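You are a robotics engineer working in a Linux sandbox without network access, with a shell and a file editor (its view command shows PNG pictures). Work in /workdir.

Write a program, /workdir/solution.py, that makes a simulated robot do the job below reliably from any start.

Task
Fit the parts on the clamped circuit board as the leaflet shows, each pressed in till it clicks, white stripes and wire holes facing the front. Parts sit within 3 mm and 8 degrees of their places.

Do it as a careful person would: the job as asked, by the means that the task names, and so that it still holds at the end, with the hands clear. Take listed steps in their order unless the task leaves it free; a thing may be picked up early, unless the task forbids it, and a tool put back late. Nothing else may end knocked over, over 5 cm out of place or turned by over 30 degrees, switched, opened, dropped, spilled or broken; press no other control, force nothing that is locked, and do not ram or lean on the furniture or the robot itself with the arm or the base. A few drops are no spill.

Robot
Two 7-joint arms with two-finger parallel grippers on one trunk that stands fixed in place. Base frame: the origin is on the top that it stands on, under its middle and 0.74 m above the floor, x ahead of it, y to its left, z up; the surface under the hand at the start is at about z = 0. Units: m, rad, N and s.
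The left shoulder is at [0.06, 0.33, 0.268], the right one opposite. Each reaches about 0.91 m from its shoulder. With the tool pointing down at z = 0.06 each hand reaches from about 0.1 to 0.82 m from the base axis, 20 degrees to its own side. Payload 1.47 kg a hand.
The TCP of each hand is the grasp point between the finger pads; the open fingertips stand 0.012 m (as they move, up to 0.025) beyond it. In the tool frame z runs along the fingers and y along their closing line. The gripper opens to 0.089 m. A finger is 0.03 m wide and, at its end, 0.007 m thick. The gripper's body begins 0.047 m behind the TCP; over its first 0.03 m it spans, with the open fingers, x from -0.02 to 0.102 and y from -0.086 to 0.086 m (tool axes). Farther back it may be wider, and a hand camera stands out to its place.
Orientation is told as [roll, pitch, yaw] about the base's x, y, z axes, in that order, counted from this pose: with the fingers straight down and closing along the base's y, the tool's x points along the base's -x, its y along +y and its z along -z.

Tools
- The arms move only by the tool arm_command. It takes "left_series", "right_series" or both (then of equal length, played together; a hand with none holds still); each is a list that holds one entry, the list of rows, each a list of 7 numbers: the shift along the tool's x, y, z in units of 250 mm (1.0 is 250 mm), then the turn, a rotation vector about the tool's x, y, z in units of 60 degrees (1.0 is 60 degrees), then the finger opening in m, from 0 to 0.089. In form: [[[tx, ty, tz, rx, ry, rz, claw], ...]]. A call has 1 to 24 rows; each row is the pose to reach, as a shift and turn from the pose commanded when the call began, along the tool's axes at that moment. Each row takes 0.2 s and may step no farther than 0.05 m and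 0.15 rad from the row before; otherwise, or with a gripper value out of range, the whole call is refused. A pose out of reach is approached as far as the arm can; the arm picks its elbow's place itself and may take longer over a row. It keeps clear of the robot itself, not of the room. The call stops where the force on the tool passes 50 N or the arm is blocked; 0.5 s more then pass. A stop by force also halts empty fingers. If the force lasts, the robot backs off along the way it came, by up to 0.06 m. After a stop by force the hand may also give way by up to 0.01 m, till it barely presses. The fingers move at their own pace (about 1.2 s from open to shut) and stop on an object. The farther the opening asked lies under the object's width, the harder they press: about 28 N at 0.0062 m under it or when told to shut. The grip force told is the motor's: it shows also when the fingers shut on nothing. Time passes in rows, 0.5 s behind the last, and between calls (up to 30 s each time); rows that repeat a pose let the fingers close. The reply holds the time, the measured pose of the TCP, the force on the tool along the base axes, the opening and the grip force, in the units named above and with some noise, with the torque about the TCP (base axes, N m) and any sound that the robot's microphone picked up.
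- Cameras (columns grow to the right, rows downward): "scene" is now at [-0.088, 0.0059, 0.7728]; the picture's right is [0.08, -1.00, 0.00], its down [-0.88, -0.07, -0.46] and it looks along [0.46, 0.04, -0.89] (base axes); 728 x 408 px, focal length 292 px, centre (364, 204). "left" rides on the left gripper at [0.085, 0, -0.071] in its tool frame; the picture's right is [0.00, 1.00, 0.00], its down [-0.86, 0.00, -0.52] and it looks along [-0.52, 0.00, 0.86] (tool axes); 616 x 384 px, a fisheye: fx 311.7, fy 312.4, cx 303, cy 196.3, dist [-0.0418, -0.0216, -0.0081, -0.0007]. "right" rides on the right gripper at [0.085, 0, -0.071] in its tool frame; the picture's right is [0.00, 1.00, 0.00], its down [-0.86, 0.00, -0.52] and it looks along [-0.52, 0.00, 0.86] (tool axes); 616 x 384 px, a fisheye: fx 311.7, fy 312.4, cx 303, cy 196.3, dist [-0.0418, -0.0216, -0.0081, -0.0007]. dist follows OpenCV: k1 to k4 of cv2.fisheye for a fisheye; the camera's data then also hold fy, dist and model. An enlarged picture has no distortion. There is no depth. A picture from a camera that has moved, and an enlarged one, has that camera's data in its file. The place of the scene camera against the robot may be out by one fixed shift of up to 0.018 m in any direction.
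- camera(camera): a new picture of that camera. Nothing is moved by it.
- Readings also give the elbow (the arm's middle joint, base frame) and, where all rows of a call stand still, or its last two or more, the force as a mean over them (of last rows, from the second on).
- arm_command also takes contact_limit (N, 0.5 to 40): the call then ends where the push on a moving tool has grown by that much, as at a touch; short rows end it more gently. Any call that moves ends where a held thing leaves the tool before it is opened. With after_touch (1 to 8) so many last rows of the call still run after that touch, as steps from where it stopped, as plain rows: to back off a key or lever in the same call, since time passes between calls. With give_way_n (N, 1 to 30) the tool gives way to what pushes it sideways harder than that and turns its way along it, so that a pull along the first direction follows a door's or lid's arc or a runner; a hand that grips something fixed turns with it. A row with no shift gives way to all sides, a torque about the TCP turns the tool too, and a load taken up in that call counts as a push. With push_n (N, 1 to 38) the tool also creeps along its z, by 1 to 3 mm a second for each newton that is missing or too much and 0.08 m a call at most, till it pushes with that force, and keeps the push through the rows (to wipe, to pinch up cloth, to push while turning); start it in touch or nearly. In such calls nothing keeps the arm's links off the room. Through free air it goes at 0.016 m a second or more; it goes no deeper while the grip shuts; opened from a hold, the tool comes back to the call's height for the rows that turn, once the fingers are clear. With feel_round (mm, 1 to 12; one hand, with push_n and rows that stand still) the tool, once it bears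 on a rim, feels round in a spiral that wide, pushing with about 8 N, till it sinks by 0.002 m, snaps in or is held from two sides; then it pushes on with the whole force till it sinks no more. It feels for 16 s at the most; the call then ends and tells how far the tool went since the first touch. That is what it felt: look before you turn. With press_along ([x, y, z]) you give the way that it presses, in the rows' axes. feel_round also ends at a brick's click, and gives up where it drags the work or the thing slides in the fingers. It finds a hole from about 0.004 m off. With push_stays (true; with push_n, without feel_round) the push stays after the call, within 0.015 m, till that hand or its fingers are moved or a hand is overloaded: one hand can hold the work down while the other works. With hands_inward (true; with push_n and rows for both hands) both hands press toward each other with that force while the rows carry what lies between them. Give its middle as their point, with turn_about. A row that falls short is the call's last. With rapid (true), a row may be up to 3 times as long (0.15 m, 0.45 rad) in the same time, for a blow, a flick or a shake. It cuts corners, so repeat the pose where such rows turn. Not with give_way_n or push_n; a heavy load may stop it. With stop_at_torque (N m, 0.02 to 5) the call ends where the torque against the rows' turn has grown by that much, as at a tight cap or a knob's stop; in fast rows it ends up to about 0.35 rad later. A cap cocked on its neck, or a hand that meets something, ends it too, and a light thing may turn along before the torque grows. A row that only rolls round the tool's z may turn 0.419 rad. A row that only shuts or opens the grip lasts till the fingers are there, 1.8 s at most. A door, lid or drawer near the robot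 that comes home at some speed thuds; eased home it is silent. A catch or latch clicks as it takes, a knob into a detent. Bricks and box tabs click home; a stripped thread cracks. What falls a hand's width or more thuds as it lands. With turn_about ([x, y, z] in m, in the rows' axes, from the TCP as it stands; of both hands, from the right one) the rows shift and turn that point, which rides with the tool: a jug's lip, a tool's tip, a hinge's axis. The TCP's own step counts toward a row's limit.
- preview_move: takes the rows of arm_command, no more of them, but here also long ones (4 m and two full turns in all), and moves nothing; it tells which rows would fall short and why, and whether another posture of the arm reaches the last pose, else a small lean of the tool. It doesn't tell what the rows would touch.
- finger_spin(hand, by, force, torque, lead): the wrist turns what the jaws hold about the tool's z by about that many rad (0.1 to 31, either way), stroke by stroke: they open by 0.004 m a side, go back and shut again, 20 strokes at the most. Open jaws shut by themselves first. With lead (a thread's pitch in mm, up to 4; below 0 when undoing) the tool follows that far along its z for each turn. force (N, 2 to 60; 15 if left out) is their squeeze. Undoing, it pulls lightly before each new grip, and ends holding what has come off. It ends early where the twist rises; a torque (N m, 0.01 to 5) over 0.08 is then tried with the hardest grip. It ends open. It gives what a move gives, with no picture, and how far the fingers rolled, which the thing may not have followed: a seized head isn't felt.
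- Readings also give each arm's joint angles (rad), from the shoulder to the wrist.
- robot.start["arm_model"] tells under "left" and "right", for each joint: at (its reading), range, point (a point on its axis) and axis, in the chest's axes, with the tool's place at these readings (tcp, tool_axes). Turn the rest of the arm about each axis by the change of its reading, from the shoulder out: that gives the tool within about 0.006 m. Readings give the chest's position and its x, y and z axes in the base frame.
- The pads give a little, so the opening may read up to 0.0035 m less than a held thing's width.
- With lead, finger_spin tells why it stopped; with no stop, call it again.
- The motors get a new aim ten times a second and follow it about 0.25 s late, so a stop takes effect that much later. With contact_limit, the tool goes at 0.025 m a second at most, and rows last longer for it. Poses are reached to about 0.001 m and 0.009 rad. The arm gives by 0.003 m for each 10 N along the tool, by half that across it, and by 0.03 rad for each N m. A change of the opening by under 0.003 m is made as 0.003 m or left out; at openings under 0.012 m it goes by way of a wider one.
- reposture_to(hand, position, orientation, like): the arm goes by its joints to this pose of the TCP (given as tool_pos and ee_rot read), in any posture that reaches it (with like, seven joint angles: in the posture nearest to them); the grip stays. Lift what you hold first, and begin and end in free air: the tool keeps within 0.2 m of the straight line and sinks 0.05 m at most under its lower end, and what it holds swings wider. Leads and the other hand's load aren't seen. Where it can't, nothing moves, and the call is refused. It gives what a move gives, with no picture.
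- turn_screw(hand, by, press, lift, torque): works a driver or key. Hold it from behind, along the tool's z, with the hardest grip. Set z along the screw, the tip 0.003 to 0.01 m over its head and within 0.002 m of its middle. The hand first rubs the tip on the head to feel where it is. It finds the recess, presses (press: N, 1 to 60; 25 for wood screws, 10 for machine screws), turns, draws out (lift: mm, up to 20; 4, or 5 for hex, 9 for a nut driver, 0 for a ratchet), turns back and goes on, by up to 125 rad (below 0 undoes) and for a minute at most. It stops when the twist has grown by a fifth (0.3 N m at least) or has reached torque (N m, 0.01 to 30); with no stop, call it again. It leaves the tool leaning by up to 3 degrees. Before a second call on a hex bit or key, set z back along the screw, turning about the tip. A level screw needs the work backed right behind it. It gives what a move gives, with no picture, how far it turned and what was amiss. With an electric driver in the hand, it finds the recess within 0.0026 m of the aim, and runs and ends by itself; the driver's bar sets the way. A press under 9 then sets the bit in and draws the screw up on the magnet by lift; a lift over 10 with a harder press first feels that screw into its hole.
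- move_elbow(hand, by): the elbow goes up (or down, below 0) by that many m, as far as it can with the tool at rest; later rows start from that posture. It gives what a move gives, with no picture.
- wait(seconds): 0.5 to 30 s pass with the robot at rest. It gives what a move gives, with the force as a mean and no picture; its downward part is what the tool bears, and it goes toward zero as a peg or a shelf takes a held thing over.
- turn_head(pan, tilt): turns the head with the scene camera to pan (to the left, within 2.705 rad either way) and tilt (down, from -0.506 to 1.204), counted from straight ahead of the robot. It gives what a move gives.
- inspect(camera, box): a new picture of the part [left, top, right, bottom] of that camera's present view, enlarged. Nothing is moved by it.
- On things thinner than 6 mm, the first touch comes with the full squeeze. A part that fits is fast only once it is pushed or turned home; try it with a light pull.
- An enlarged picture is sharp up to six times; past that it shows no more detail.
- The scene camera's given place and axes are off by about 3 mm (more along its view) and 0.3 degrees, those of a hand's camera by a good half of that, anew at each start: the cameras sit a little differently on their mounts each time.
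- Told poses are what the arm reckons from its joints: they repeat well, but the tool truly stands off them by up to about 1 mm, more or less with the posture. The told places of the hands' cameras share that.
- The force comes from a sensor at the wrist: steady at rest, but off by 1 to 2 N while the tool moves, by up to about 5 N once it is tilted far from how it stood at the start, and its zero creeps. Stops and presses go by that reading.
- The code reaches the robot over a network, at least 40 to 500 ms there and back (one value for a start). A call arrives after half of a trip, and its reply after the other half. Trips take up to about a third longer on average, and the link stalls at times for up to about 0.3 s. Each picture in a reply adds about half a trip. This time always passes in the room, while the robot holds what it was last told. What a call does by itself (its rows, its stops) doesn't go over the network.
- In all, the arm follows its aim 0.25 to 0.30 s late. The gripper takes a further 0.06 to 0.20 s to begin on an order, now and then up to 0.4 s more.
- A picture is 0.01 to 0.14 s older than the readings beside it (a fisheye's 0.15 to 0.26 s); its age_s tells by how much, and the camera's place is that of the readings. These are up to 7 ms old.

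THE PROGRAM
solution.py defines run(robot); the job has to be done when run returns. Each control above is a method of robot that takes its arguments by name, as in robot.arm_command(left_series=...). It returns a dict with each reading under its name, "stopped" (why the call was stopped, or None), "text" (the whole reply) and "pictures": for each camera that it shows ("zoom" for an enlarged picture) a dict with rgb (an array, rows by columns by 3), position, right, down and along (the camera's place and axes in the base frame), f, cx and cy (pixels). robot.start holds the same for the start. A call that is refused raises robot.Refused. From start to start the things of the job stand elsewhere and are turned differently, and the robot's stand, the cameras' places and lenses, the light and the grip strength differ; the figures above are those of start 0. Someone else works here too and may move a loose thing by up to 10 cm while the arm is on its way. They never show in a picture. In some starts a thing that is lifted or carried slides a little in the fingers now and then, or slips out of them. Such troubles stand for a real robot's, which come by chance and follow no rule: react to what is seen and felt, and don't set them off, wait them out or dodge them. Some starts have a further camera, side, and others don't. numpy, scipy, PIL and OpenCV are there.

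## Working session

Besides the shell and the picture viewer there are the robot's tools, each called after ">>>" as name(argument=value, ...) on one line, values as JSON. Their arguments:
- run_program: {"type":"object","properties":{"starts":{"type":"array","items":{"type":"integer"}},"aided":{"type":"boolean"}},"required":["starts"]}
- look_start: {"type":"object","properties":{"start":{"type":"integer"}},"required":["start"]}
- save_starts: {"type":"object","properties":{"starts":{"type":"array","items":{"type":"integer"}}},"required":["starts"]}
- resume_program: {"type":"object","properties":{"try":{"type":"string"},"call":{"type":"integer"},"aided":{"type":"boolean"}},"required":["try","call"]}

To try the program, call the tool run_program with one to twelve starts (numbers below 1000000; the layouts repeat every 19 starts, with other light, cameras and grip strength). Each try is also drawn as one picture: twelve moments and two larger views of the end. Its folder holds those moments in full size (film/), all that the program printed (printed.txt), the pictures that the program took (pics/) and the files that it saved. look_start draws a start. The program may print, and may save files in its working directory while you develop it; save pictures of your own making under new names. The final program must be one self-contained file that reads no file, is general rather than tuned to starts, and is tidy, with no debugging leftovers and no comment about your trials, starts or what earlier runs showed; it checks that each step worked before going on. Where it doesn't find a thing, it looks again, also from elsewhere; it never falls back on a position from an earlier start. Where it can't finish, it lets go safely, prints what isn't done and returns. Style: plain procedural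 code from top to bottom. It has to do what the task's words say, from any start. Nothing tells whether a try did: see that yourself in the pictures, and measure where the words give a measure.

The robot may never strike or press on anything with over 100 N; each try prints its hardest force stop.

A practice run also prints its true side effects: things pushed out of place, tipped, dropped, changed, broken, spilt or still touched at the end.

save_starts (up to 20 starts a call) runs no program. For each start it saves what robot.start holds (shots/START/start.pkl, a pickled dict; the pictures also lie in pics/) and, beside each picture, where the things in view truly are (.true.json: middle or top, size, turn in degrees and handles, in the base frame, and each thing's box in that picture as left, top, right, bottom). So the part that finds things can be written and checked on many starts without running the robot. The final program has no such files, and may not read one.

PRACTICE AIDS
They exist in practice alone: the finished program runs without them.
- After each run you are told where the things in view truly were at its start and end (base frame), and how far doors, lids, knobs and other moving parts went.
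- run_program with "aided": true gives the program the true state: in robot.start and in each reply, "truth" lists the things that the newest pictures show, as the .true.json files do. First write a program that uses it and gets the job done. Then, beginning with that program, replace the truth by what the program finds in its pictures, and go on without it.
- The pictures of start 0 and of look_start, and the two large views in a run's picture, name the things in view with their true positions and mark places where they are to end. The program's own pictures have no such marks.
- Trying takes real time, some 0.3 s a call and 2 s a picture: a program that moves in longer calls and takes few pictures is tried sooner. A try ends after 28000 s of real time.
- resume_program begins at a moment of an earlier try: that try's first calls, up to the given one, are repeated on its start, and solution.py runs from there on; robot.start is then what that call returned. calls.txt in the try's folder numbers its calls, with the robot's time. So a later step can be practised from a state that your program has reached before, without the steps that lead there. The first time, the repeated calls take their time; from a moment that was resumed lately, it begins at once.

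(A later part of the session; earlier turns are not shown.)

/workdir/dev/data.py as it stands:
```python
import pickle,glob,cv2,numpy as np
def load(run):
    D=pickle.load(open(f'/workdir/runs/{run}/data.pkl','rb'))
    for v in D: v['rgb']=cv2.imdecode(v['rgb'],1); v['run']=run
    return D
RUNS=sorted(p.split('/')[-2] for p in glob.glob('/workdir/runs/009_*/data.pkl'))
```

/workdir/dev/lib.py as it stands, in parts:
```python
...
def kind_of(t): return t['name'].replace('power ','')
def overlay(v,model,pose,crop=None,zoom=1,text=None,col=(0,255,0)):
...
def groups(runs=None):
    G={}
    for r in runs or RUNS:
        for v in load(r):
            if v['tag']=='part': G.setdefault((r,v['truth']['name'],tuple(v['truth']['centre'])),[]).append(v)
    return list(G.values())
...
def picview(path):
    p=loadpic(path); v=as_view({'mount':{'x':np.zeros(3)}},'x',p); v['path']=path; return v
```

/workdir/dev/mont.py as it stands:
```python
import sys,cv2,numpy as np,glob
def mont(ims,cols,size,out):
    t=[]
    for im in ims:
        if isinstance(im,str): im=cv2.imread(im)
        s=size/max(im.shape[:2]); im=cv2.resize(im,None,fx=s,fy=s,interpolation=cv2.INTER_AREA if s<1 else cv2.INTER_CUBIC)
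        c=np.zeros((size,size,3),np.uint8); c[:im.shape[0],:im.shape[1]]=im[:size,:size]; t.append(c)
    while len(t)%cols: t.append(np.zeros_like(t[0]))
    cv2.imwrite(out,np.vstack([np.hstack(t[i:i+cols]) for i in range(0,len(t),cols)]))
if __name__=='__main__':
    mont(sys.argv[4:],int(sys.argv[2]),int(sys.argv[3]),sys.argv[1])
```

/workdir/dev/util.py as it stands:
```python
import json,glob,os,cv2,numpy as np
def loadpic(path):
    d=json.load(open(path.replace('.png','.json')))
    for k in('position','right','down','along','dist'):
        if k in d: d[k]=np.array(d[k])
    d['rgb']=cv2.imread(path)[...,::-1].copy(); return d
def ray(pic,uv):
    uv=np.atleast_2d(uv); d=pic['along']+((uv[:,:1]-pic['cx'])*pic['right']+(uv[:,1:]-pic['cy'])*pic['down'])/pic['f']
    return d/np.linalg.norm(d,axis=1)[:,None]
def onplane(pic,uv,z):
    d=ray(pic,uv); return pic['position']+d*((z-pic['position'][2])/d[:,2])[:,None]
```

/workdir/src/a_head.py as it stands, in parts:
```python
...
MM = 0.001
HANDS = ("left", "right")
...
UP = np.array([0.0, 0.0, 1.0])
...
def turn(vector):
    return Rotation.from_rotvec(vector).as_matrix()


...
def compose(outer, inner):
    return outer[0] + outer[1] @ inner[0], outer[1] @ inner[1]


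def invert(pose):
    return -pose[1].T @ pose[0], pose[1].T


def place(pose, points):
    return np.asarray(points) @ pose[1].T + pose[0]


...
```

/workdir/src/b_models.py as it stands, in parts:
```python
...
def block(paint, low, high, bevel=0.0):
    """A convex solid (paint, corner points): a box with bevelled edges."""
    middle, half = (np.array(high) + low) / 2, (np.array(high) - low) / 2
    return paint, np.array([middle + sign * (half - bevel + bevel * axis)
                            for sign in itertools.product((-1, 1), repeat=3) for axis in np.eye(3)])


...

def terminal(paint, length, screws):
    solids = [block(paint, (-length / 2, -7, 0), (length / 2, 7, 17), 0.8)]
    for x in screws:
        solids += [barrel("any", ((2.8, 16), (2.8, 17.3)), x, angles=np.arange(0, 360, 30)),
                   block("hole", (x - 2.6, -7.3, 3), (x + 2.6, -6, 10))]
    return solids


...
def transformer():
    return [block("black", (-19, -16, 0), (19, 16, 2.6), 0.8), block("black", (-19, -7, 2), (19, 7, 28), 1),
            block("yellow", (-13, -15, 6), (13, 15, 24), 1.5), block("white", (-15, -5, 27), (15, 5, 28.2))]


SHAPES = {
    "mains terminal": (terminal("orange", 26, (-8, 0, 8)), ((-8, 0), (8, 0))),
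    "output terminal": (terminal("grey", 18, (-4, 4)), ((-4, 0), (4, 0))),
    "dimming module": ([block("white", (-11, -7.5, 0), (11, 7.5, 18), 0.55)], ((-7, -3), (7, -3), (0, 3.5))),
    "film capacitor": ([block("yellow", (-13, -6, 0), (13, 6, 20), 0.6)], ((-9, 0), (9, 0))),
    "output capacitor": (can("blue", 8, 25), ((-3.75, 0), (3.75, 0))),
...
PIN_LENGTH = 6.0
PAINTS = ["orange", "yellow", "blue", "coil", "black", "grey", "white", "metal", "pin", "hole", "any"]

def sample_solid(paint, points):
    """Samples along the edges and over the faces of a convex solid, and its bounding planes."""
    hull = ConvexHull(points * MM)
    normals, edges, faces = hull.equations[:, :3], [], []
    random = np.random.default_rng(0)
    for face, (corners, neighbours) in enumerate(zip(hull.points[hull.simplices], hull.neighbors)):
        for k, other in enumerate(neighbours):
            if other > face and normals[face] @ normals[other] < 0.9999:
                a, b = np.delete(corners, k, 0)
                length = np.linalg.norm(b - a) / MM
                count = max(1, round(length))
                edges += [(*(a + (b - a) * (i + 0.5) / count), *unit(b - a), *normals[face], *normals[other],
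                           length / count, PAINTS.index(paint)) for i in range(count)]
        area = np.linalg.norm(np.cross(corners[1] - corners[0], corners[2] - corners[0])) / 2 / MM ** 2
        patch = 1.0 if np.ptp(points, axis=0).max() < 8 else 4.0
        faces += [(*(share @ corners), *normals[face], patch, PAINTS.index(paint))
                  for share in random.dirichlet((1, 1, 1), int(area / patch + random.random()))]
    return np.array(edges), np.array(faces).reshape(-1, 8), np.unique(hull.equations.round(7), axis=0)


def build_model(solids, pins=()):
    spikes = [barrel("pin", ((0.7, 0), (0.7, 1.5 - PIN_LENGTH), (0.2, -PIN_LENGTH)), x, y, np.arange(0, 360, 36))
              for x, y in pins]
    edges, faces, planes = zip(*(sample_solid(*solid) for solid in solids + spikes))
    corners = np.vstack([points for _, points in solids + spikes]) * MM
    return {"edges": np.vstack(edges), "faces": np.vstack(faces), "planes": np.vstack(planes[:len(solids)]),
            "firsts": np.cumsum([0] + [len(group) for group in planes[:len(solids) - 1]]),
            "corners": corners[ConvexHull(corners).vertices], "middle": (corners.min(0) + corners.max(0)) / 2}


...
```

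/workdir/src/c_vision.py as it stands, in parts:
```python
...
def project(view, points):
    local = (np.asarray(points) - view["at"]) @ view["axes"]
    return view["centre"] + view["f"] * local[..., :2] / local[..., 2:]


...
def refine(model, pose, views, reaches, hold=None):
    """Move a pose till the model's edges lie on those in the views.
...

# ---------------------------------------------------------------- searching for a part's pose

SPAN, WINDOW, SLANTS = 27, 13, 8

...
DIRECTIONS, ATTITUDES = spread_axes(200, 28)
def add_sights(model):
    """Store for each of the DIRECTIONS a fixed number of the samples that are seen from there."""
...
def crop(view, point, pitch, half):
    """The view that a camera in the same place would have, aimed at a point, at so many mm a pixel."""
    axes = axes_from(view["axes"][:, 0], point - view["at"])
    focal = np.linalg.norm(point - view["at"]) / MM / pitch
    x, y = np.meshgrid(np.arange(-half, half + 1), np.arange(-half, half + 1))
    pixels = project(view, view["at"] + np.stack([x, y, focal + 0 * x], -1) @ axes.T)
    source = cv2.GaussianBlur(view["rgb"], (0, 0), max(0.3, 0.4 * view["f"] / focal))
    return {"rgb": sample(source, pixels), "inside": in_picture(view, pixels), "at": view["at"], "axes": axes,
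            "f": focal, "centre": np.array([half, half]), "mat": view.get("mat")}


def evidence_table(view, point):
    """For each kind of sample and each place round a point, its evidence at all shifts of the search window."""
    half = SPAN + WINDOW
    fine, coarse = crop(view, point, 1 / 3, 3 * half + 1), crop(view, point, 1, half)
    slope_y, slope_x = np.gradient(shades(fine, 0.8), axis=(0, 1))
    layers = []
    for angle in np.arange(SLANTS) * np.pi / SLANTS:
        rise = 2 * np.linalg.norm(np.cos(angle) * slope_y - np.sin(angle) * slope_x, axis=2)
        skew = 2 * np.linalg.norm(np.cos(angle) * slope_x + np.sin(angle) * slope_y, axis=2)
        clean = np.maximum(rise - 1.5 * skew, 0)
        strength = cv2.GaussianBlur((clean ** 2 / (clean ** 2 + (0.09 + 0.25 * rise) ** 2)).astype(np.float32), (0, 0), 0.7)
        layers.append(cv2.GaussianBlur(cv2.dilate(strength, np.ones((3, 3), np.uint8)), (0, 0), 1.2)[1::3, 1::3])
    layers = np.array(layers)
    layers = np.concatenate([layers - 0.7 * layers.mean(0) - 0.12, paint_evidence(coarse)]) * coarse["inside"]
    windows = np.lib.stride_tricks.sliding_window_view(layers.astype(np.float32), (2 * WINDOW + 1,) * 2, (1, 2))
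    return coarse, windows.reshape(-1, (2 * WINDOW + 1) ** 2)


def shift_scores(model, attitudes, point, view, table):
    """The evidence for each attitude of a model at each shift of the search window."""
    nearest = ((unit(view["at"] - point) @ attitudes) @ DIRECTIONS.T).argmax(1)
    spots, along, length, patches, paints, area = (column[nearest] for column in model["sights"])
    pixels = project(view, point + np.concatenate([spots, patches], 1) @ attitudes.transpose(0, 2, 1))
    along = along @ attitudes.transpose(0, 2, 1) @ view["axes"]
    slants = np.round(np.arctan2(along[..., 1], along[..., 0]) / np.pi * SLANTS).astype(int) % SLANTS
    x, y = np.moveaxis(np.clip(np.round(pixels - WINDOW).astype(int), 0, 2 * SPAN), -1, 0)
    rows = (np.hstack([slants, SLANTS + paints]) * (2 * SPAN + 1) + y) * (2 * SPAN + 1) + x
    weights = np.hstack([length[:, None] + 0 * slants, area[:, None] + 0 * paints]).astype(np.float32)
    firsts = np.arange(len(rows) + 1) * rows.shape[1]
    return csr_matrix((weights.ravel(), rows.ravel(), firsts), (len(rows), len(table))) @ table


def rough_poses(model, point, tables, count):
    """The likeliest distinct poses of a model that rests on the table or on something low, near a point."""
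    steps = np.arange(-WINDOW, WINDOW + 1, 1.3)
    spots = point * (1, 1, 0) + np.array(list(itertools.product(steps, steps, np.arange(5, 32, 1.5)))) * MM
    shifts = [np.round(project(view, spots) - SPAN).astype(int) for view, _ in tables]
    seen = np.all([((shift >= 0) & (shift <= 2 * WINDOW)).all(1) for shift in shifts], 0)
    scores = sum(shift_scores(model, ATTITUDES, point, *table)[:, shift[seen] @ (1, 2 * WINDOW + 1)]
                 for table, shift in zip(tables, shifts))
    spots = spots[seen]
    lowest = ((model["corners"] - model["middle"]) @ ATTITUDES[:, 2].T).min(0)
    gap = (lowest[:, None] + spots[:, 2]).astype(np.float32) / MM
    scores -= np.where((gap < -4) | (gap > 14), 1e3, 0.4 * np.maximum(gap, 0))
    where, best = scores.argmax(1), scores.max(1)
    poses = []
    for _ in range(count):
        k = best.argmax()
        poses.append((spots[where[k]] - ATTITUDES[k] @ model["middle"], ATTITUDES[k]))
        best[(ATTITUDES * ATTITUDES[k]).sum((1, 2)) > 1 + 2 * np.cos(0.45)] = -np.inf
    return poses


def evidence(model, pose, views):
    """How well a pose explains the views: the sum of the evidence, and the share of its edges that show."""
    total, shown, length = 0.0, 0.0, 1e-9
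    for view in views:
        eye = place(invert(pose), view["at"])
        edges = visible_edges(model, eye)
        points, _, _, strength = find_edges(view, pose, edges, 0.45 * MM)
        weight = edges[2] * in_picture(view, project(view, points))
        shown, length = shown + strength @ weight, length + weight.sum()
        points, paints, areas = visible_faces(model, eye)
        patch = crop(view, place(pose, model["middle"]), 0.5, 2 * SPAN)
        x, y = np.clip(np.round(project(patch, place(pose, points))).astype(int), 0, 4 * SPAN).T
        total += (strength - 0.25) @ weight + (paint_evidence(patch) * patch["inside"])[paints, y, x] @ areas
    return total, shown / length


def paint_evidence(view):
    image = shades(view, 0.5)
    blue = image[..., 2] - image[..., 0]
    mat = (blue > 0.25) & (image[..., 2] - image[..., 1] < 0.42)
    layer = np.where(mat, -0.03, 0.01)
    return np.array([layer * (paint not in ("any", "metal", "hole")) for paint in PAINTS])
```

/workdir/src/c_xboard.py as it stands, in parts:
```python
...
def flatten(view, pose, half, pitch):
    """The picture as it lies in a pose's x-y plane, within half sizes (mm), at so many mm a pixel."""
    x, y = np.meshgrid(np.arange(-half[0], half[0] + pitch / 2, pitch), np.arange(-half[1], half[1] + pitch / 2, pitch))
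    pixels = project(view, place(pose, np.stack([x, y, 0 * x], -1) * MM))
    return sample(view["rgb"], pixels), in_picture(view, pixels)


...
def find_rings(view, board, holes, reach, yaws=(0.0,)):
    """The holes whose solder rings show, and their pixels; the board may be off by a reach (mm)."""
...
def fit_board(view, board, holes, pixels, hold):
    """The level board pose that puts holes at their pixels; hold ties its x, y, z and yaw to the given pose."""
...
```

```bash
cd /workdir && python3 - <<'E'
import sys; sys.path.insert(0,'dev')
from lib import *
M={k:build_model(*s) for k,s in SHAPES.items()}
F=pickle.load(open('dev/fit1.pkl','rb')); L=[]
for k,p,g in F:
    if k[:4] in('film','dimm'):
        t=g[0]['truth']; d=(np.degrees(np.arctan2(p[1][1,0],p[1][0,0]))-t['yaw']+180)%360-180
        if abs(d)>90: p=(p[0],p[1]@turn(UP*np.pi))
        v=max(g,key=lambda v:place(invert(p),v['at'])[2])
        if place(invert(p),v['at'])[2]<0.06: continue
        p=refine(M[k],p,[v],(1,.5)); f,_=flatten(v,compose(p,(UP*(20 if k[0]=='f' else 18)*MM,np.eye(3))),(15,8),0.075); f=np.clip(f[::-1,:,::-1]*1.5,0,255).astype(np.uint8)
        f[::4,::67]=(0,255,0); L.append(f); print(k,p[1][2].round(1))
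mont(L,4,401,'pics/m.png'); im=cv2.imread('pics/m.png'); cv2.imwrite('pics/m.png',np.vstack([im[i:i+215] for i in range(0,im.shape[0],401)]))
E
```

```text
film capacitor [-0. -0.  1.]
film capacitor [0. 1. 0.]
dimming module [ 0.  1. -0.]
film capacitor [-0.  1.  0.]
film capacitor [-0.  1.  0.]
dimming module [ 0.  1. -0.]
```

View /workdir/pics/m.png

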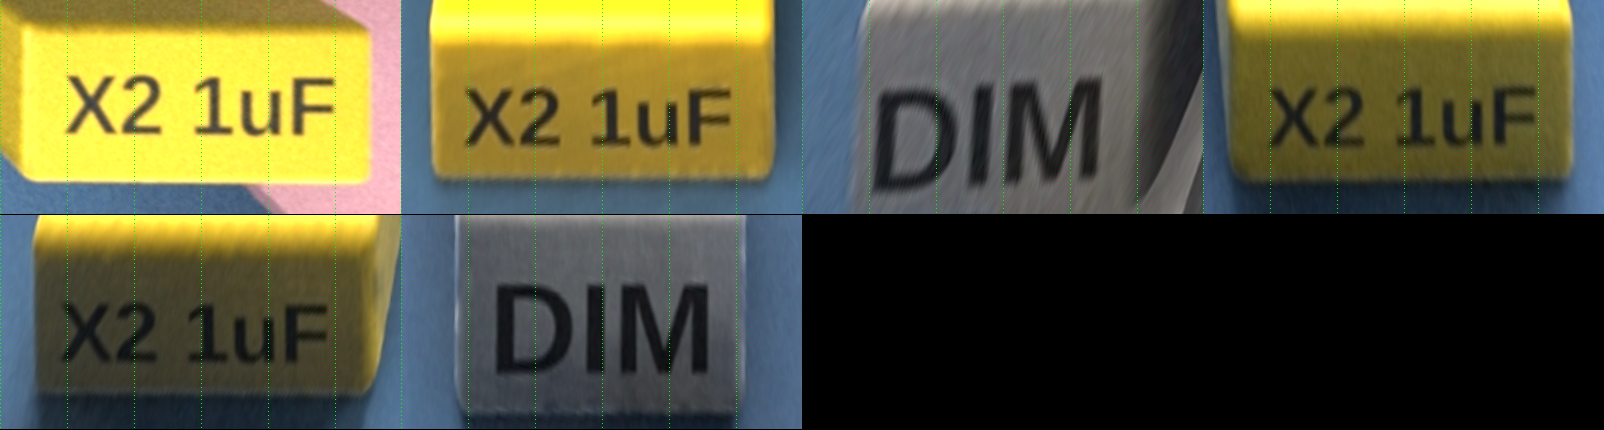

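```bash
cd /workdir && python3 - <<'E'
s=open('src/b_models.py').read()
s=s.replace('''def terminal(''','''def lettering(top, inked, blank):
    """Strips (from x, to x) of a part's top that are printed on, and strips that are not."""
    return [block(paint, (a, -2, top - 1), (b, 2, top + 0.15))
            for paint, strips in (("ink", inked), ("blank", blank)) for a, b in strips]


def terminal(''')
s=s.replace('''block("white", (-15, -5, 27), (15, 5, 28.2))]''','''block("white", (-15, -5, 27), (15, 5, 28.2)),
            *lettering(28.2, [(3.5, 6)], [(-6, -3.5)])]


def dimmer():
    return [block("white", (-11, -7.5, 0), (11, 7.5, 18), 0.55), *lettering(18, [(-1.3, 0.1), (6.7, 8)], [(-6, -4)])]


def film():
    return [block("yellow", (-13, -6, 0), (13, 6, 20), 0.6), *lettering(20, [(0.4, 1.6)], [(-2.7, -0.9)])]''')
s=s.replace('''([block("white", (-11, -7.5, 0), (11, 7.5, 18), 0.55)], ''','(dimmer(), ').replace('''([block("yellow", (-13, -6, 0), (13, 6, 20), 0.6)], ''','(film(), ')
s=s.replace('''"hole", "any"]''','''"hole", "ink", "blank", "any"]
EDGE_WEIGHTS = {"pin": 1.8, "metal": 0.4, "hole": 1.5, "ink": 0.0, "blank": 0.0}''')
s=s.replace('''length / count, PAINTS.index(paint)) for i in range(count)]''','''length / count * EDGE_WEIGHTS.get(paint, 1)) for i in range(count)]''')
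s=s.replace('''patch = 1.0 if np.ptp(points, axis=0).max() < 8 else 4.0''','''patch = 0.4 if np.ptp(points, axis=0).max() < 8 else 4.0''')
s=s.replace('''"middle": (corners.min(0) + corners.max(0)) / 2}''','''"middle": (corners.min(0) + corners.max(0)) / 2,
            "top": corners[:, 2].max(), "round": len(solids[0][1]) > 24}''')
open('src/b_models.py','w').write(s)
s=open('src/c_vision.py').read()
a=s.index('def paint_evidence')
s=s[:a]+'''def look_alikes(model, pose):
    """The poses in which a part has nearly the same outline."""
    middle = UP * model["top"] / 2
    if model["round"]:
        turns = [turn([flip, 0, 0]) @ turn(UP * roll) for flip in (0, np.pi) for roll in np.arange(10) * np.pi / 5]
    else:
        turns = [turn([0, tip, 0]) @ turn(UP * roll) for tip in np.arange(4) * np.pi / 2 for roll in (0, np.pi)]
    return [compose(pose, (middle - rotation @ middle, rotation)) for rotation in turns]


def best_fit(model, poses, views, reaches=(2, 1.2, 0.6), hold=None):
    """Refine each pose; returns (evidence, share of edges shown, pose) of the best."""
    poses = [refine(model, pose, views, reaches, hold) for pose in poses]
    return max(((*evidence(model, pose, views), pose) for pose in poses), key=lambda fit: fit[0])


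def locate(kinds, views, point):
    """The likeliest of some kinds of part near a point, as a dict with its pose and the evidence for it."""
    tables = [evidence_table(view, point) for view in views]
    fits = {kind: best_fit(MODELS[kind], rough_poses(MODELS[kind], point, tables, 10), views) for kind in kinds}
    kind = max(fits, key=lambda name: fits[name][0])
    score, shown, pose = best_fit(MODELS[kind], look_alikes(MODELS[kind], fits[kind][2]), views, (1.2, 0.6, 0.4))
    return {"kind": kind, "pose": pose, "score": score / len(views), "shown": shown, "fits": fits}


MODELS = {kind: add_sights(build_model(*shape)) for kind, shape in SHAPES.items()}
'''
s=s.replace('''# ---------------------------------------------------------------- searching for a part's pose
''','''# ---------------------------------------------------------------- colours

def tones(rgb):
    """Blueness, greenness and brightness of each pixel, on a logarithmic scale."""
    red, green, blue = np.moveaxis(np.log(rgb.astype(np.float32) + 12), -1, 0)
    return np.stack([blue - red, green - (red + blue) / 2, (red + green + blue) / 3], -1)


def mat_tone(rgb, known=None):
    """The tone of the blue mat in a picture: the cluster nearest to a known tone, else the bluest one."""
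    values = tones(cv2.resize(rgb, None, fx=0.125, fy=0.125, interpolation=cv2.INTER_AREA)).reshape(-1, 3)
    if known is None:
        values = values[values[:, 1] < 0.25]
        known = np.median(values[values[:, 0] > np.percentile(values[:, 0], 75)], 0)
    for _ in range(2):
        near = np.hypot(values[:, 0] - known[0], 1.5 * (values[:, 1] - known[1])) < 0.12
        if near.mean() > 0.1:
            known = np.median(values[near], 0)
    return known


def ramp(values, zero, one):
    return np.clip((values - zero) / (one - zero), 0, 1)


def colours(view):
    """How much (0 to 1) each pixel looks like each colour, judged against the mat's tone."""
    blue, green, light = np.moveaxis(tones(view["rgb"]) - view["mat"].astype(np.float32), -1, 0)
    warm, lemon = ramp(blue, -0.75, -0.95), ramp(green + 0.21 + 0.22 * blue, -0.04, 0.04)
    plain = (1 - warm) * ramp(blue, -0.12, -0.3) * ramp(green, -0.16, -0.1) * ramp(green, 0.14, 0.06)
    return {"orange": warm * (1 - lemon), "yellow": warm * lemon, "plain": plain, "light": light,
            "blue": ramp(blue, 0.05, 0.25) * ramp(green, -0.03, -0.09),
            "green": (1 - warm) * ramp(green, 0.08, 0.2),
            "pink": ramp(green, -0.1, -0.15) * ramp(blue, -0.4, -0.5) * ramp(blue, -1.0, -0.88),
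            "mat": ramp(np.abs(blue), 0.25, 0.12) * ramp(np.abs(green), 0.1, 0.05)}


def paint_evidence(view):
    """For each of the PAINTS, the evidence per mm2 that each pixel gives for it."""
    seen = colours(view)
    plain, light = seen["plain"], seen["light"]
    dark = ramp(light, -0.4, -0.8)
    ink = ramp(cv2.dilate(light, np.ones((7, 7), np.uint8)) - light, 0.1, 0.4)
    match = {"orange": seen["orange"], "yellow": seen["yellow"], "blue": seen["blue"],
             "coil": np.maximum(seen["orange"] + 0.7 * seen["green"], 0.7 * dark),
             "black": np.maximum(0.9 * plain * ramp(light, 0.35, -0.1), 0.75 * dark),
             "grey": 0.9 * plain * ramp(light, 0.9, 0.5) * (1 - 0.3 * dark),
             "white": 0.95 * plain * (0.5 + 0.5 * ramp(light, -0.5, 0.5)),
             "metal": np.maximum(0.85 * plain * ramp(light, -0.5, 0.1), 0.3)}
    layers = {paint: 0.11 * (value - 0.65) for paint, value in match.items()}
    layers.update(pin=0.5 * (plain * ramp(light, -0.6, 0) - 0.4), hole=0.15 * (2 * plain * ramp(light, 0, -0.5) - 1),
                  ink=ink - 0.25, blank=-0.8 * ink, any=0 * ink)
    return np.array([layers[paint] for paint in PAINTS])


# ---------------------------------------------------------------- searching for a part's pose
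''')
s=s.replace('"mat": view.get("mat")','"mat": view["mat"]')
open('src/c_vision.py','w').write(s)
E
cat > dev/fit2.py <<'E'
from lib import *
C=pickle.load(open('/workdir/dev/cal.pkl','rb'))
FAM={'mains terminal':0,'ring choke':0,'film capacitor':1,'transformer':1,'output capacitor':2}
nv=int(sys.argv[1]); part=int(sys.argv[2]); out=[]; ims=[]
mats={(r,c):np.median([mat_tone(v['rgb']) for v in load(r) if v['tag']=='handsurvey' and v['camera']==c],0) for r in RUNS for c in HANDS}
n=-1
for g in groups():
    if len(g)<2: continue
    n+=1
    if n%2!=part: continue
    t=g[0]['truth']; k=kind_of(t); P=np.array(t['centre'])+np.random.default_rng(n).uniform(-5,5,3)*MM*[1,1,0]; P[2]=0.012
    for v in g:
        d,a=C[v['run']][v['camera']]; v['at']=v['at']+v['tool'][1]@d; v['axes']=turn(v['tool'][1]@a)@v['axes']; v['mat']=mat_tone(v['rgb'],mats[v['run'],v['camera']])
    g=g[:nv]; t0=time.time()
    f=locate([a for a in SHAPES if FAM.get(a,3)==FAM.get(k,3)],g,P); p=f['pose']; m=MODELS[f['kind']]
    d=(place(p,m['middle'])-t['centre'])/MM; dt=np.degrees(np.arccos(p[1][2,2]))-t.get('tilt',0); dy=(np.degrees(np.arctan2(p[1][1,0],p[1][0,0]))-t['yaw']+180)%360-180
    if k=='ring choke': dy=(dy+90)%180-90
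    if abs(p[1][2,0])>0.9: dy=0
    other=max([v[0] for a,v in f['fits'].items() if a!=f['kind']]+[-99])/nv
    bad=f['kind']!=k or np.abs(d).max()>3 or abs(dt)>5 or abs(dy)>8
    out.append((k,f['score'],f['shown'],other,np.abs(d).max()))
    if bad or f['score']<other+20 or f['score']<45: print(n,g[0]['run'][9:],k,'->',f['kind'] if f['kind']!=k else '',round(f['score']),round(f['shown'],2),'other',round(other),d.round(1),round(dt),round(dy),'BAD' if bad else '',round(time.time()-t0,1))
    if bad: ims+=[overlay(v,m,p,crop=35,text=str(n)) for v in g]
for k in SHAPES: a=np.array([o[1:] for o in out if o[0]==k]); print(k,len(a),*((a.min(0).round(2),a.max(0).round(2)) if len(a) else ()))
if ims: mont(ims[:12],6,300,f'/workdir/pics/bad{part}.png')
E
export OMP_NUM_THREADS=1 OPENBLAS_NUM_THREADS=1; rm -f pics/bad*; time (python3 dev/fit2.py 2 0 > /tmp/a0 & python3 dev/fit2.py 2 1 >/tmp/a1; wait); cat /tmp/a0 /tmp/a1
```

```text
40 6 film capacitor ->  94 0.67 other -50 [0.5 0.7 0.1] 1 -180 BAD 3.2
48 7 film capacitor ->  94 0.69 other -50 [0.  1.4 0.9] 0 179 BAD 3.3
64 9 ring choke ->  25 0.29 other -12 [-0.3 -0.4  0.4] 2 1  3.1
mains terminal 3 [ 62.22   0.49 -14.41   0.51] [94.21  0.71 -1.6   1.16]
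output terminal 4 [48.74  0.5  -2.11  0.79] [65.87  0.61  5.17  1.86]
dimming module 1 [65.34  0.52  3.09  2.09] [65.34  0.52  3.09  2.09]
film capacitor 4 [ 76.08   0.55 -49.5    0.71] [ 94.24   0.69 -49.5    2.06]
output capacitor 7 [ 53.18   0.51 -49.5    0.43] [ 76.08   0.66 -49.5    2.53]
ring choke 3 [ 24.91   0.29 -11.8    0.45] [65.8   0.42  6.76  1.67]
transistor cooler 5 [75.58  0.47 25.36  0.37] [127.2    0.62  35.25   2.37]
transformer 3 [127.18   0.49  10.01   0.86] [143.95   0.53  21.89   1.85]
bulk capacitor 7 [ 50.65   0.47 -12.93   0.48] [96.09  0.66 20.22  1.97]bash:  2511 Killed                     python3 dev/fit2.py 2 1 > /tmp/a1

real	2m48.855s
user	4m31.963s
sys	0m33.740s
```

```bash
cd /workdir && python3 - <<'E'
s=open('src/c_vision.py').read()
s=s.replace('SPAN, WINDOW, SLANTS = 27, 13, 8','PITCH, SPAN, WINDOW, SLANTS = 1.25, 22, 11, 8')
s=s.replace('fine, coarse = crop(view, point, 1 / 3, 3 * half + 1), crop(view, point, 1, half)','fine, coarse = crop(view, point, PITCH / 3, 3 * half + 1), crop(view, point, PITCH, half)')
s=s.replace('''    layers = np.concatenate([layers - 0.7 * layers.mean(0) - 0.12, paint_evidence(coarse)]) * coarse["inside"]
    windows = np.lib.stride_tricks.sliding_window_view(layers.astype(np.float32), (2 * WINDOW + 1,) * 2, (1, 2))
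''','''    paints = [cv2.blur(layer, (3, 3))[1::3, 1::3] for layer in paint_evidence(fine)]
    layers = np.concatenate([layers - 0.7 * layers.mean(0) - 0.12, paints]) * coarse["inside"]
    windows = np.lib.stride_tricks.sliding_window_view(layers.astype(np.float32), (2 * WINDOW + 1,) * 2, (1, 2))
''')
a=s.index('def rough_poses'); b=s.index('def evidence(model')
s=s[:a]+'''def rough_poses(model, point, tables, count):
    """The likeliest distinct poses of a model that rests on the table or on something low, near a point."""
    maps = [shift_scores(model, ATTITUDES, point, *table) for table in tables]
    likely = np.argsort(-sum(scores.max(1) for scores in maps))[:500]
    attitudes, steps = ATTITUDES[likely], np.arange(-WINDOW, WINDOW + 1) * PITCH
    spots = point * (1, 1, 0) + np.array(list(itertools.product(steps, steps, np.arange(5, 33, 1.5)))) * MM
    shifts = [np.round(project(view, spots) - SPAN).astype(int) for view, _ in tables]
    seen = np.all([((shift >= 0) & (shift <= 2 * WINDOW)).all(1) for shift in shifts], 0)
    scores = sum(scores[likely][:, shift[seen] @ (1, 2 * WINDOW + 1)] for scores, shift in zip(maps, shifts))
    spots = spots[seen]
    lowest = ((model["corners"] - model["middle"]) @ attitudes[:, 2].T).min(0)
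    gap = np.add(lowest[:, None] / MM, spots[:, 2] / MM, dtype=np.float32)
    scores -= 0.4 * np.maximum(gap, 0) + np.float32(1e3) * ((gap < -4) | (gap > 26))
    where, best = scores.argmax(1), scores.max(1)
    poses = []
    for _ in range(count):
        k = best.argmax()
        poses.append((spots[where[k]] - attitudes[k] @ model["middle"], attitudes[k]))
        best[(attitudes * attitudes[k]).sum((1, 2)) > 1 + 2 * np.cos(0.45)] -= 1e3
    return poses


'''+s[b:]
s=s.replace('''def shift_scores(model, attitudes, point, view, table):''','''def shift_scores(model, attitudes, point, view, table):''')
s=s.replace('''        patch = crop(view, place(pose, model["middle"]), 0.5, 2 * SPAN)
        x, y = np.clip(np.round(project(patch, place(pose, points))).astype(int), 0, 4 * SPAN).T
        total += (strength - 0.25) @ weight + (paint_evidence(patch) * patch["inside"])[paints, y, x] @ areas
''','''        if "paints" not in view:
            view["paints"] = crop(view, place(pose, model["middle"]), 0.4, 130)
            view["paints"]["layers"] = paint_evidence(view["paints"]) * view["paints"]["inside"]
        x, y = np.clip(np.round(project(view["paints"], place(pose, points))).astype(int), 0, 260).T
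        total += (strength - 0.25) @ weight + view["paints"]["layers"][paints, y, x] @ areas
''')
s=s.replace('''    maps = [shift_scores(model, ATTITUDES, point, *table) for table in tables]''','''    maps = [np.vstack([shift_scores(model, some, point, *table) for some in np.split(ATTITUDES, 8)]) for table in tables]''')
s=s.replace('"fits": fits}','"fits": fits}')
open('src/c_vision.py','w').write(s)
s=open('src/b_models.py').read()
s=s.replace('"metal": 0.4,','"metal": 0.4, "coil": 0.5,')
open('src/b_models.py','w').write(s)
s=open('dev/fit2.py').read()
s=s.replace("    if bad: ims+=","    for v in g: [v.pop(a) for a in list(v) if not isinstance(a,str) or a=='paints']\n    if bad: ims+=")
s=s.replace("    if k=='ring choke': dy","    if k in('ring choke','film capacitor'): dy")
open('dev/fit2.py','w').write(s)
E
export OMP_NUM_THREADS=1 OPENBLAS_NUM_THREADS=1; rm -f pics/bad*; time (python3 dev/fit2.py 2 0 > /tmp/a0 & /usr/bin/env python3 dev/fit2.py 2 1 >/tmp/a1; wait); cat /tmp/a0 /tmp/a1; ls pics
```

```text
64 9 ring choke ->  32 0.33 other -14 [-0.1 -0.5  0.6] 1 1  1.7
mains terminal 3 [62.18  0.49 -9.37  0.51] [93.97  0.71  0.8   1.16]
output terminal 4 [49.08  0.5  -1.03  0.79] [65.77  0.61  3.83  1.86]
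dimming module 1 [65.3   0.52  2.61  2.1 ] [65.3   0.52  2.61  2.1 ]
film capacitor 4 [ 76.18   0.56 -49.5    0.71] [ 94.63   0.68 -49.5    2.06]
output capacitor 7 [ 53.22   0.51 -49.5    0.43] [ 76.36   0.66 -49.5    2.53]
ring choke 3 [ 32.18   0.33 -14.22   0.58] [68.68  0.46  3.07  1.65]
transistor cooler 5 [75.43  0.47 24.64  0.37] [127.73   0.62  35.6    2.38]
transformer 3 [127.6    0.49  14.38   0.86] [143.34   0.53  23.2    1.86]
bulk capacitor 7 [50.57  0.47 -5.86  0.47] [96.2   0.66 23.9   1.97]
15 14 transformer ->  93 0.41 other 4 [ 0.  -1.5  3.5] 2 0 BAD 2.3
17 14 output capacitor ->  44 0.46 other -50 [ 0.3 -2.6  0.4] 1 0  1.1
19 14 output terminal ->  38 0.45 other -6 [-0.6 -1.8  0.8] 0 -1  3.1
25 16 output capacitor ->  43 0.47 other -50 [-2.1 -1.4 -1.4] 0 0  1.1
31 5 output capacitor ->  28 0.39 other -50 [-0.9  0.  -0.6] 1 0  1.1
mains terminal 3 [62.96  0.51 -9.79  1.2 ] [86.78  0.64 -2.51  1.67]
output terminal 3 [37.5   0.45 -5.6   0.49] [62.29  0.59  1.96  1.82]
dimming module 3 [57.07  0.48  2.86  0.54] [88.65  0.65 10.59  1.46]
film capacitor 3 [ 50.28   0.53 -49.5    0.79] [ 90.92   0.65 -49.5    1.17]
output capacitor 8 [ 28.05   0.39 -49.5    0.55] [ 63.84   0.58 -49.5    2.61]
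ring choke 3 [ 50.31   0.43 -13.35   0.25] [71.96  0.5   5.14  1.38]
transistor cooler 3 [86.52  0.5  29.12  0.4 ] [101.86   0.56  32.59   2.54]
transformer 5 [91.74  0.41  4.45  1.86] [127.47   0.5   16.55   3.51]
bulk capacitor 5 [77.64  0.57  2.26  0.57] [91.34  0.65 15.6   1.41]
bad1.png
m.png
real	1m42.416s
user	3m0.580s
sys	0m8.721s
```

```bash
cd /workdir && export OMP_NUM_THREADS=1 OPENBLAS_NUM_THREADS=1; rm -f pics/bad*; sed -i 's/np.abs(d).max()>3 or/np.abs(d).max()>(4 if nv>1 else 6) or/' dev/fit2.py; time (python3 dev/fit2.py 1 0 > /tmp/a0 & python3 dev/fit2.py 1 1 >/tmp/a1; wait); cat /tmp/a0 /tmp/a1; python3 -c "
import cv2,glob,numpy as np
cv2.imwrite('pics/m.png',np.vstack([cv2.imread(f) for f in sorted(glob.glob('pics/bad*'))]))"
```

```text
2 11 transistor cooler -> dimming module 56 0.43 other 32 [  0.7   8.7 -16.9] 41 38 BAD 1.7
14 14 dimming module ->  81 0.62 other 71 [0.2 0.1 2.3] 0 1  1.4
mains terminal 3 [92.01  0.68  9.98  0.61] [100.21   0.74  36.04   1.37]
output terminal 4 [55.94  0.57 12.44  0.36] [81.57  0.7  41.96  1.96]
dimming module 1 [80.58  0.62 70.95  2.29] [80.58  0.62 70.95  2.29]
film capacitor 4 [ 95.97   0.66 -56.87   0.41] [102.25   0.7  -53.25   2.14]
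output capacitor 7 [ 61.63   0.56 -99.     0.42] [ 83.85   0.68 -99.     1.68]
ring choke 3 [60.88  0.47  9.96  0.88] [84.61  0.49 16.46  1.97]
transistor cooler 5 [55.61  0.43 32.44  1.08] [149.88   0.67  51.95  16.93]
transformer 3 [150.9    0.56  27.35   0.73] [187.43   0.63  49.33   2.65]
bulk capacitor 7 [64.69  0.5  -0.07  0.89] [113.43   0.73  53.89   2.04]
7 11 output capacitor ->  29 0.38 other -99 [  7.9 -10.4 -14.3] -6 0 BAD 0.5
27 5 ring choke ->  76 0.47 other 20 [ 0.6  1.2 -2.5] 7 5 BAD 0.8
mains terminal 3 [88.47  0.64 14.66  0.89] [95.4   0.68 25.49  1.21]
output terminal 3 [59.16  0.61 19.4   0.52] [68.48  0.62 37.06  0.99]
dimming module 3 [86.26  0.59 18.54  1.06] [101.13   0.7   48.71   1.53]
film capacitor 3 [ 66.34   0.65 -89.48   0.94] [105.35   0.7  -56.37   1.54]
output capacitor 8 [ 29.34   0.38 -99.     0.42] [ 78.29   0.66 -99.    14.32]
ring choke 3 [63.25  0.47 -4.01  0.98] [81.9   0.58 25.93  2.49]
transistor cooler 3 [128.25   0.65  49.37   0.92] [142.44   0.67  55.96   2.09]
transformer 5 [154.86   0.56  15.22   1.12] [180.94   0.61  47.92   3.25]
bulk capacitor 5 [87.79  0.61 13.7   0.6 ] [108.07   0.71  38.65   1.64]
real	0m52.592s
user	1m34.890s
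sys	0m5.683s
```

View /workdir/pics/m.png

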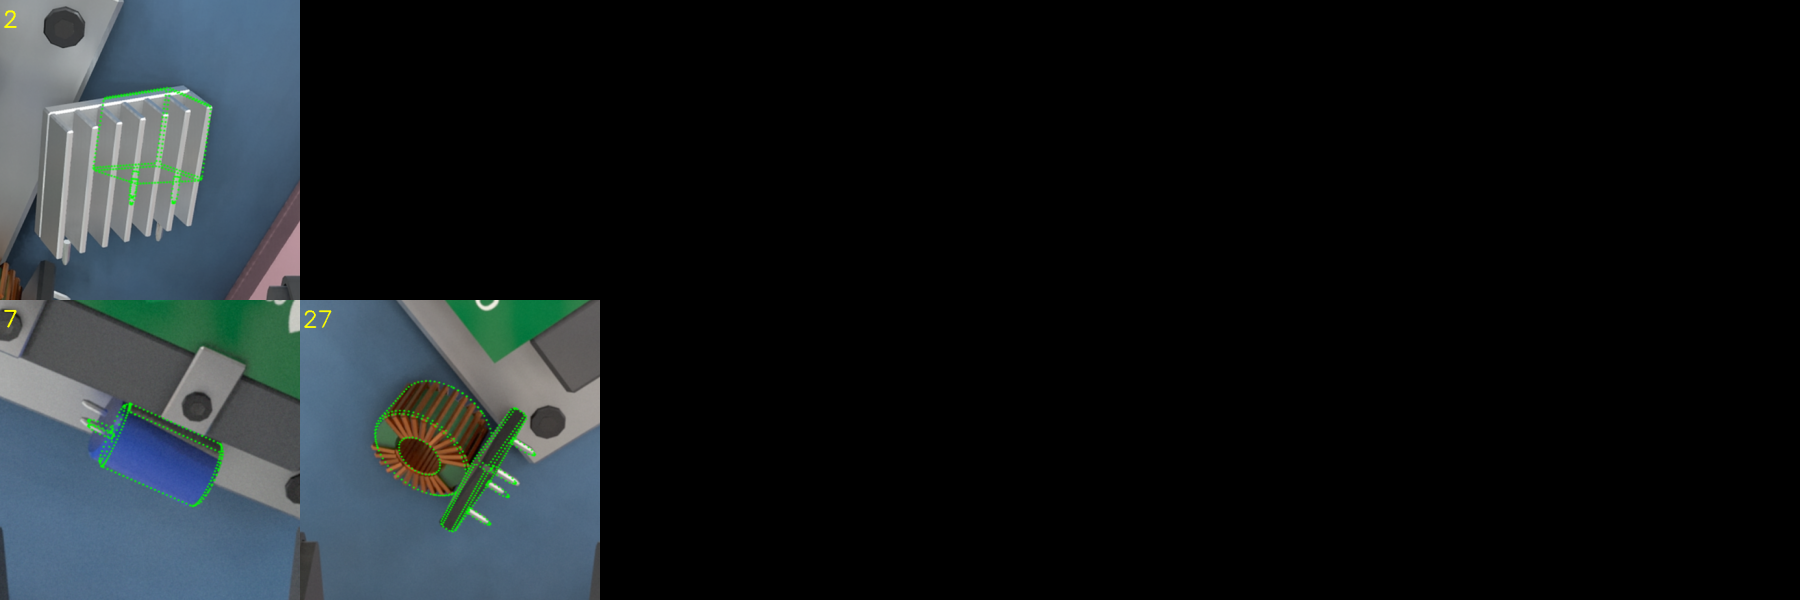

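```bash
cd /workdir && python3 - <<'E'
import sys; sys.path.insert(0,'dev')
from lib import *
C=pickle.load(open('/workdir/dev/cal.pkl','rb'))
def fx(p): return [block('grey',(-p[0],-p[1],-24),(p[0],p[1],-16)),block('grey',(-115,-58,-1.6),(115,58,0)),block('grey',(-p[7],-p[8],-17),(p[7],p[8],p[9]))]+[block('grey',(min(s*110,s*p[2]),-p[3],-17),(max(s*110,s*p[2]),p[3],p[4])) for s in(1,-1)]+[block('grey',(min(s*p[10],s*p[2]),t*p[5]-6,-1),(max(s*p[10],s*p[2]),t*p[5]+6,p[6])) for s in(1,-1) for t in(1,-1)]
m=build_model(fx([150,72,131,52,-.5,21,2,113,60,-3,112])); ims=[]
for r in('009_start9',):
    for v in load(r):
        if v['tag']=='board':
            h,px=find_rings(v,C[r]['board'],HOLES,8); b,n=fit_board(v,C[r]['board'],h,px,0)
            ims.append(overlay(v,m,b,zoom=2))
v=picview('runs/007_start0/pics/050_zoom.png'); b=(np.array([.379,0,.024]),turn(UP*-np.pi/2)); h,px=find_rings(v,b,HOLES,8); b,n=fit_board(v,b,h,px,0); print(b,n)
ims=[ims[0][300:900,:620],ims[1][:600,300:920],overlay(v,m,b)]
mont(ims,3,620,'pics/m.png')
E
```

```text
(array([ 0.379, -0.002,  0.025]), array([[ 0.003,  1.   ,  0.   ],
       [-1.   ,  0.003,  0.   ],
       [ 0.   ,  0.   ,  1.   ]])) 8
```

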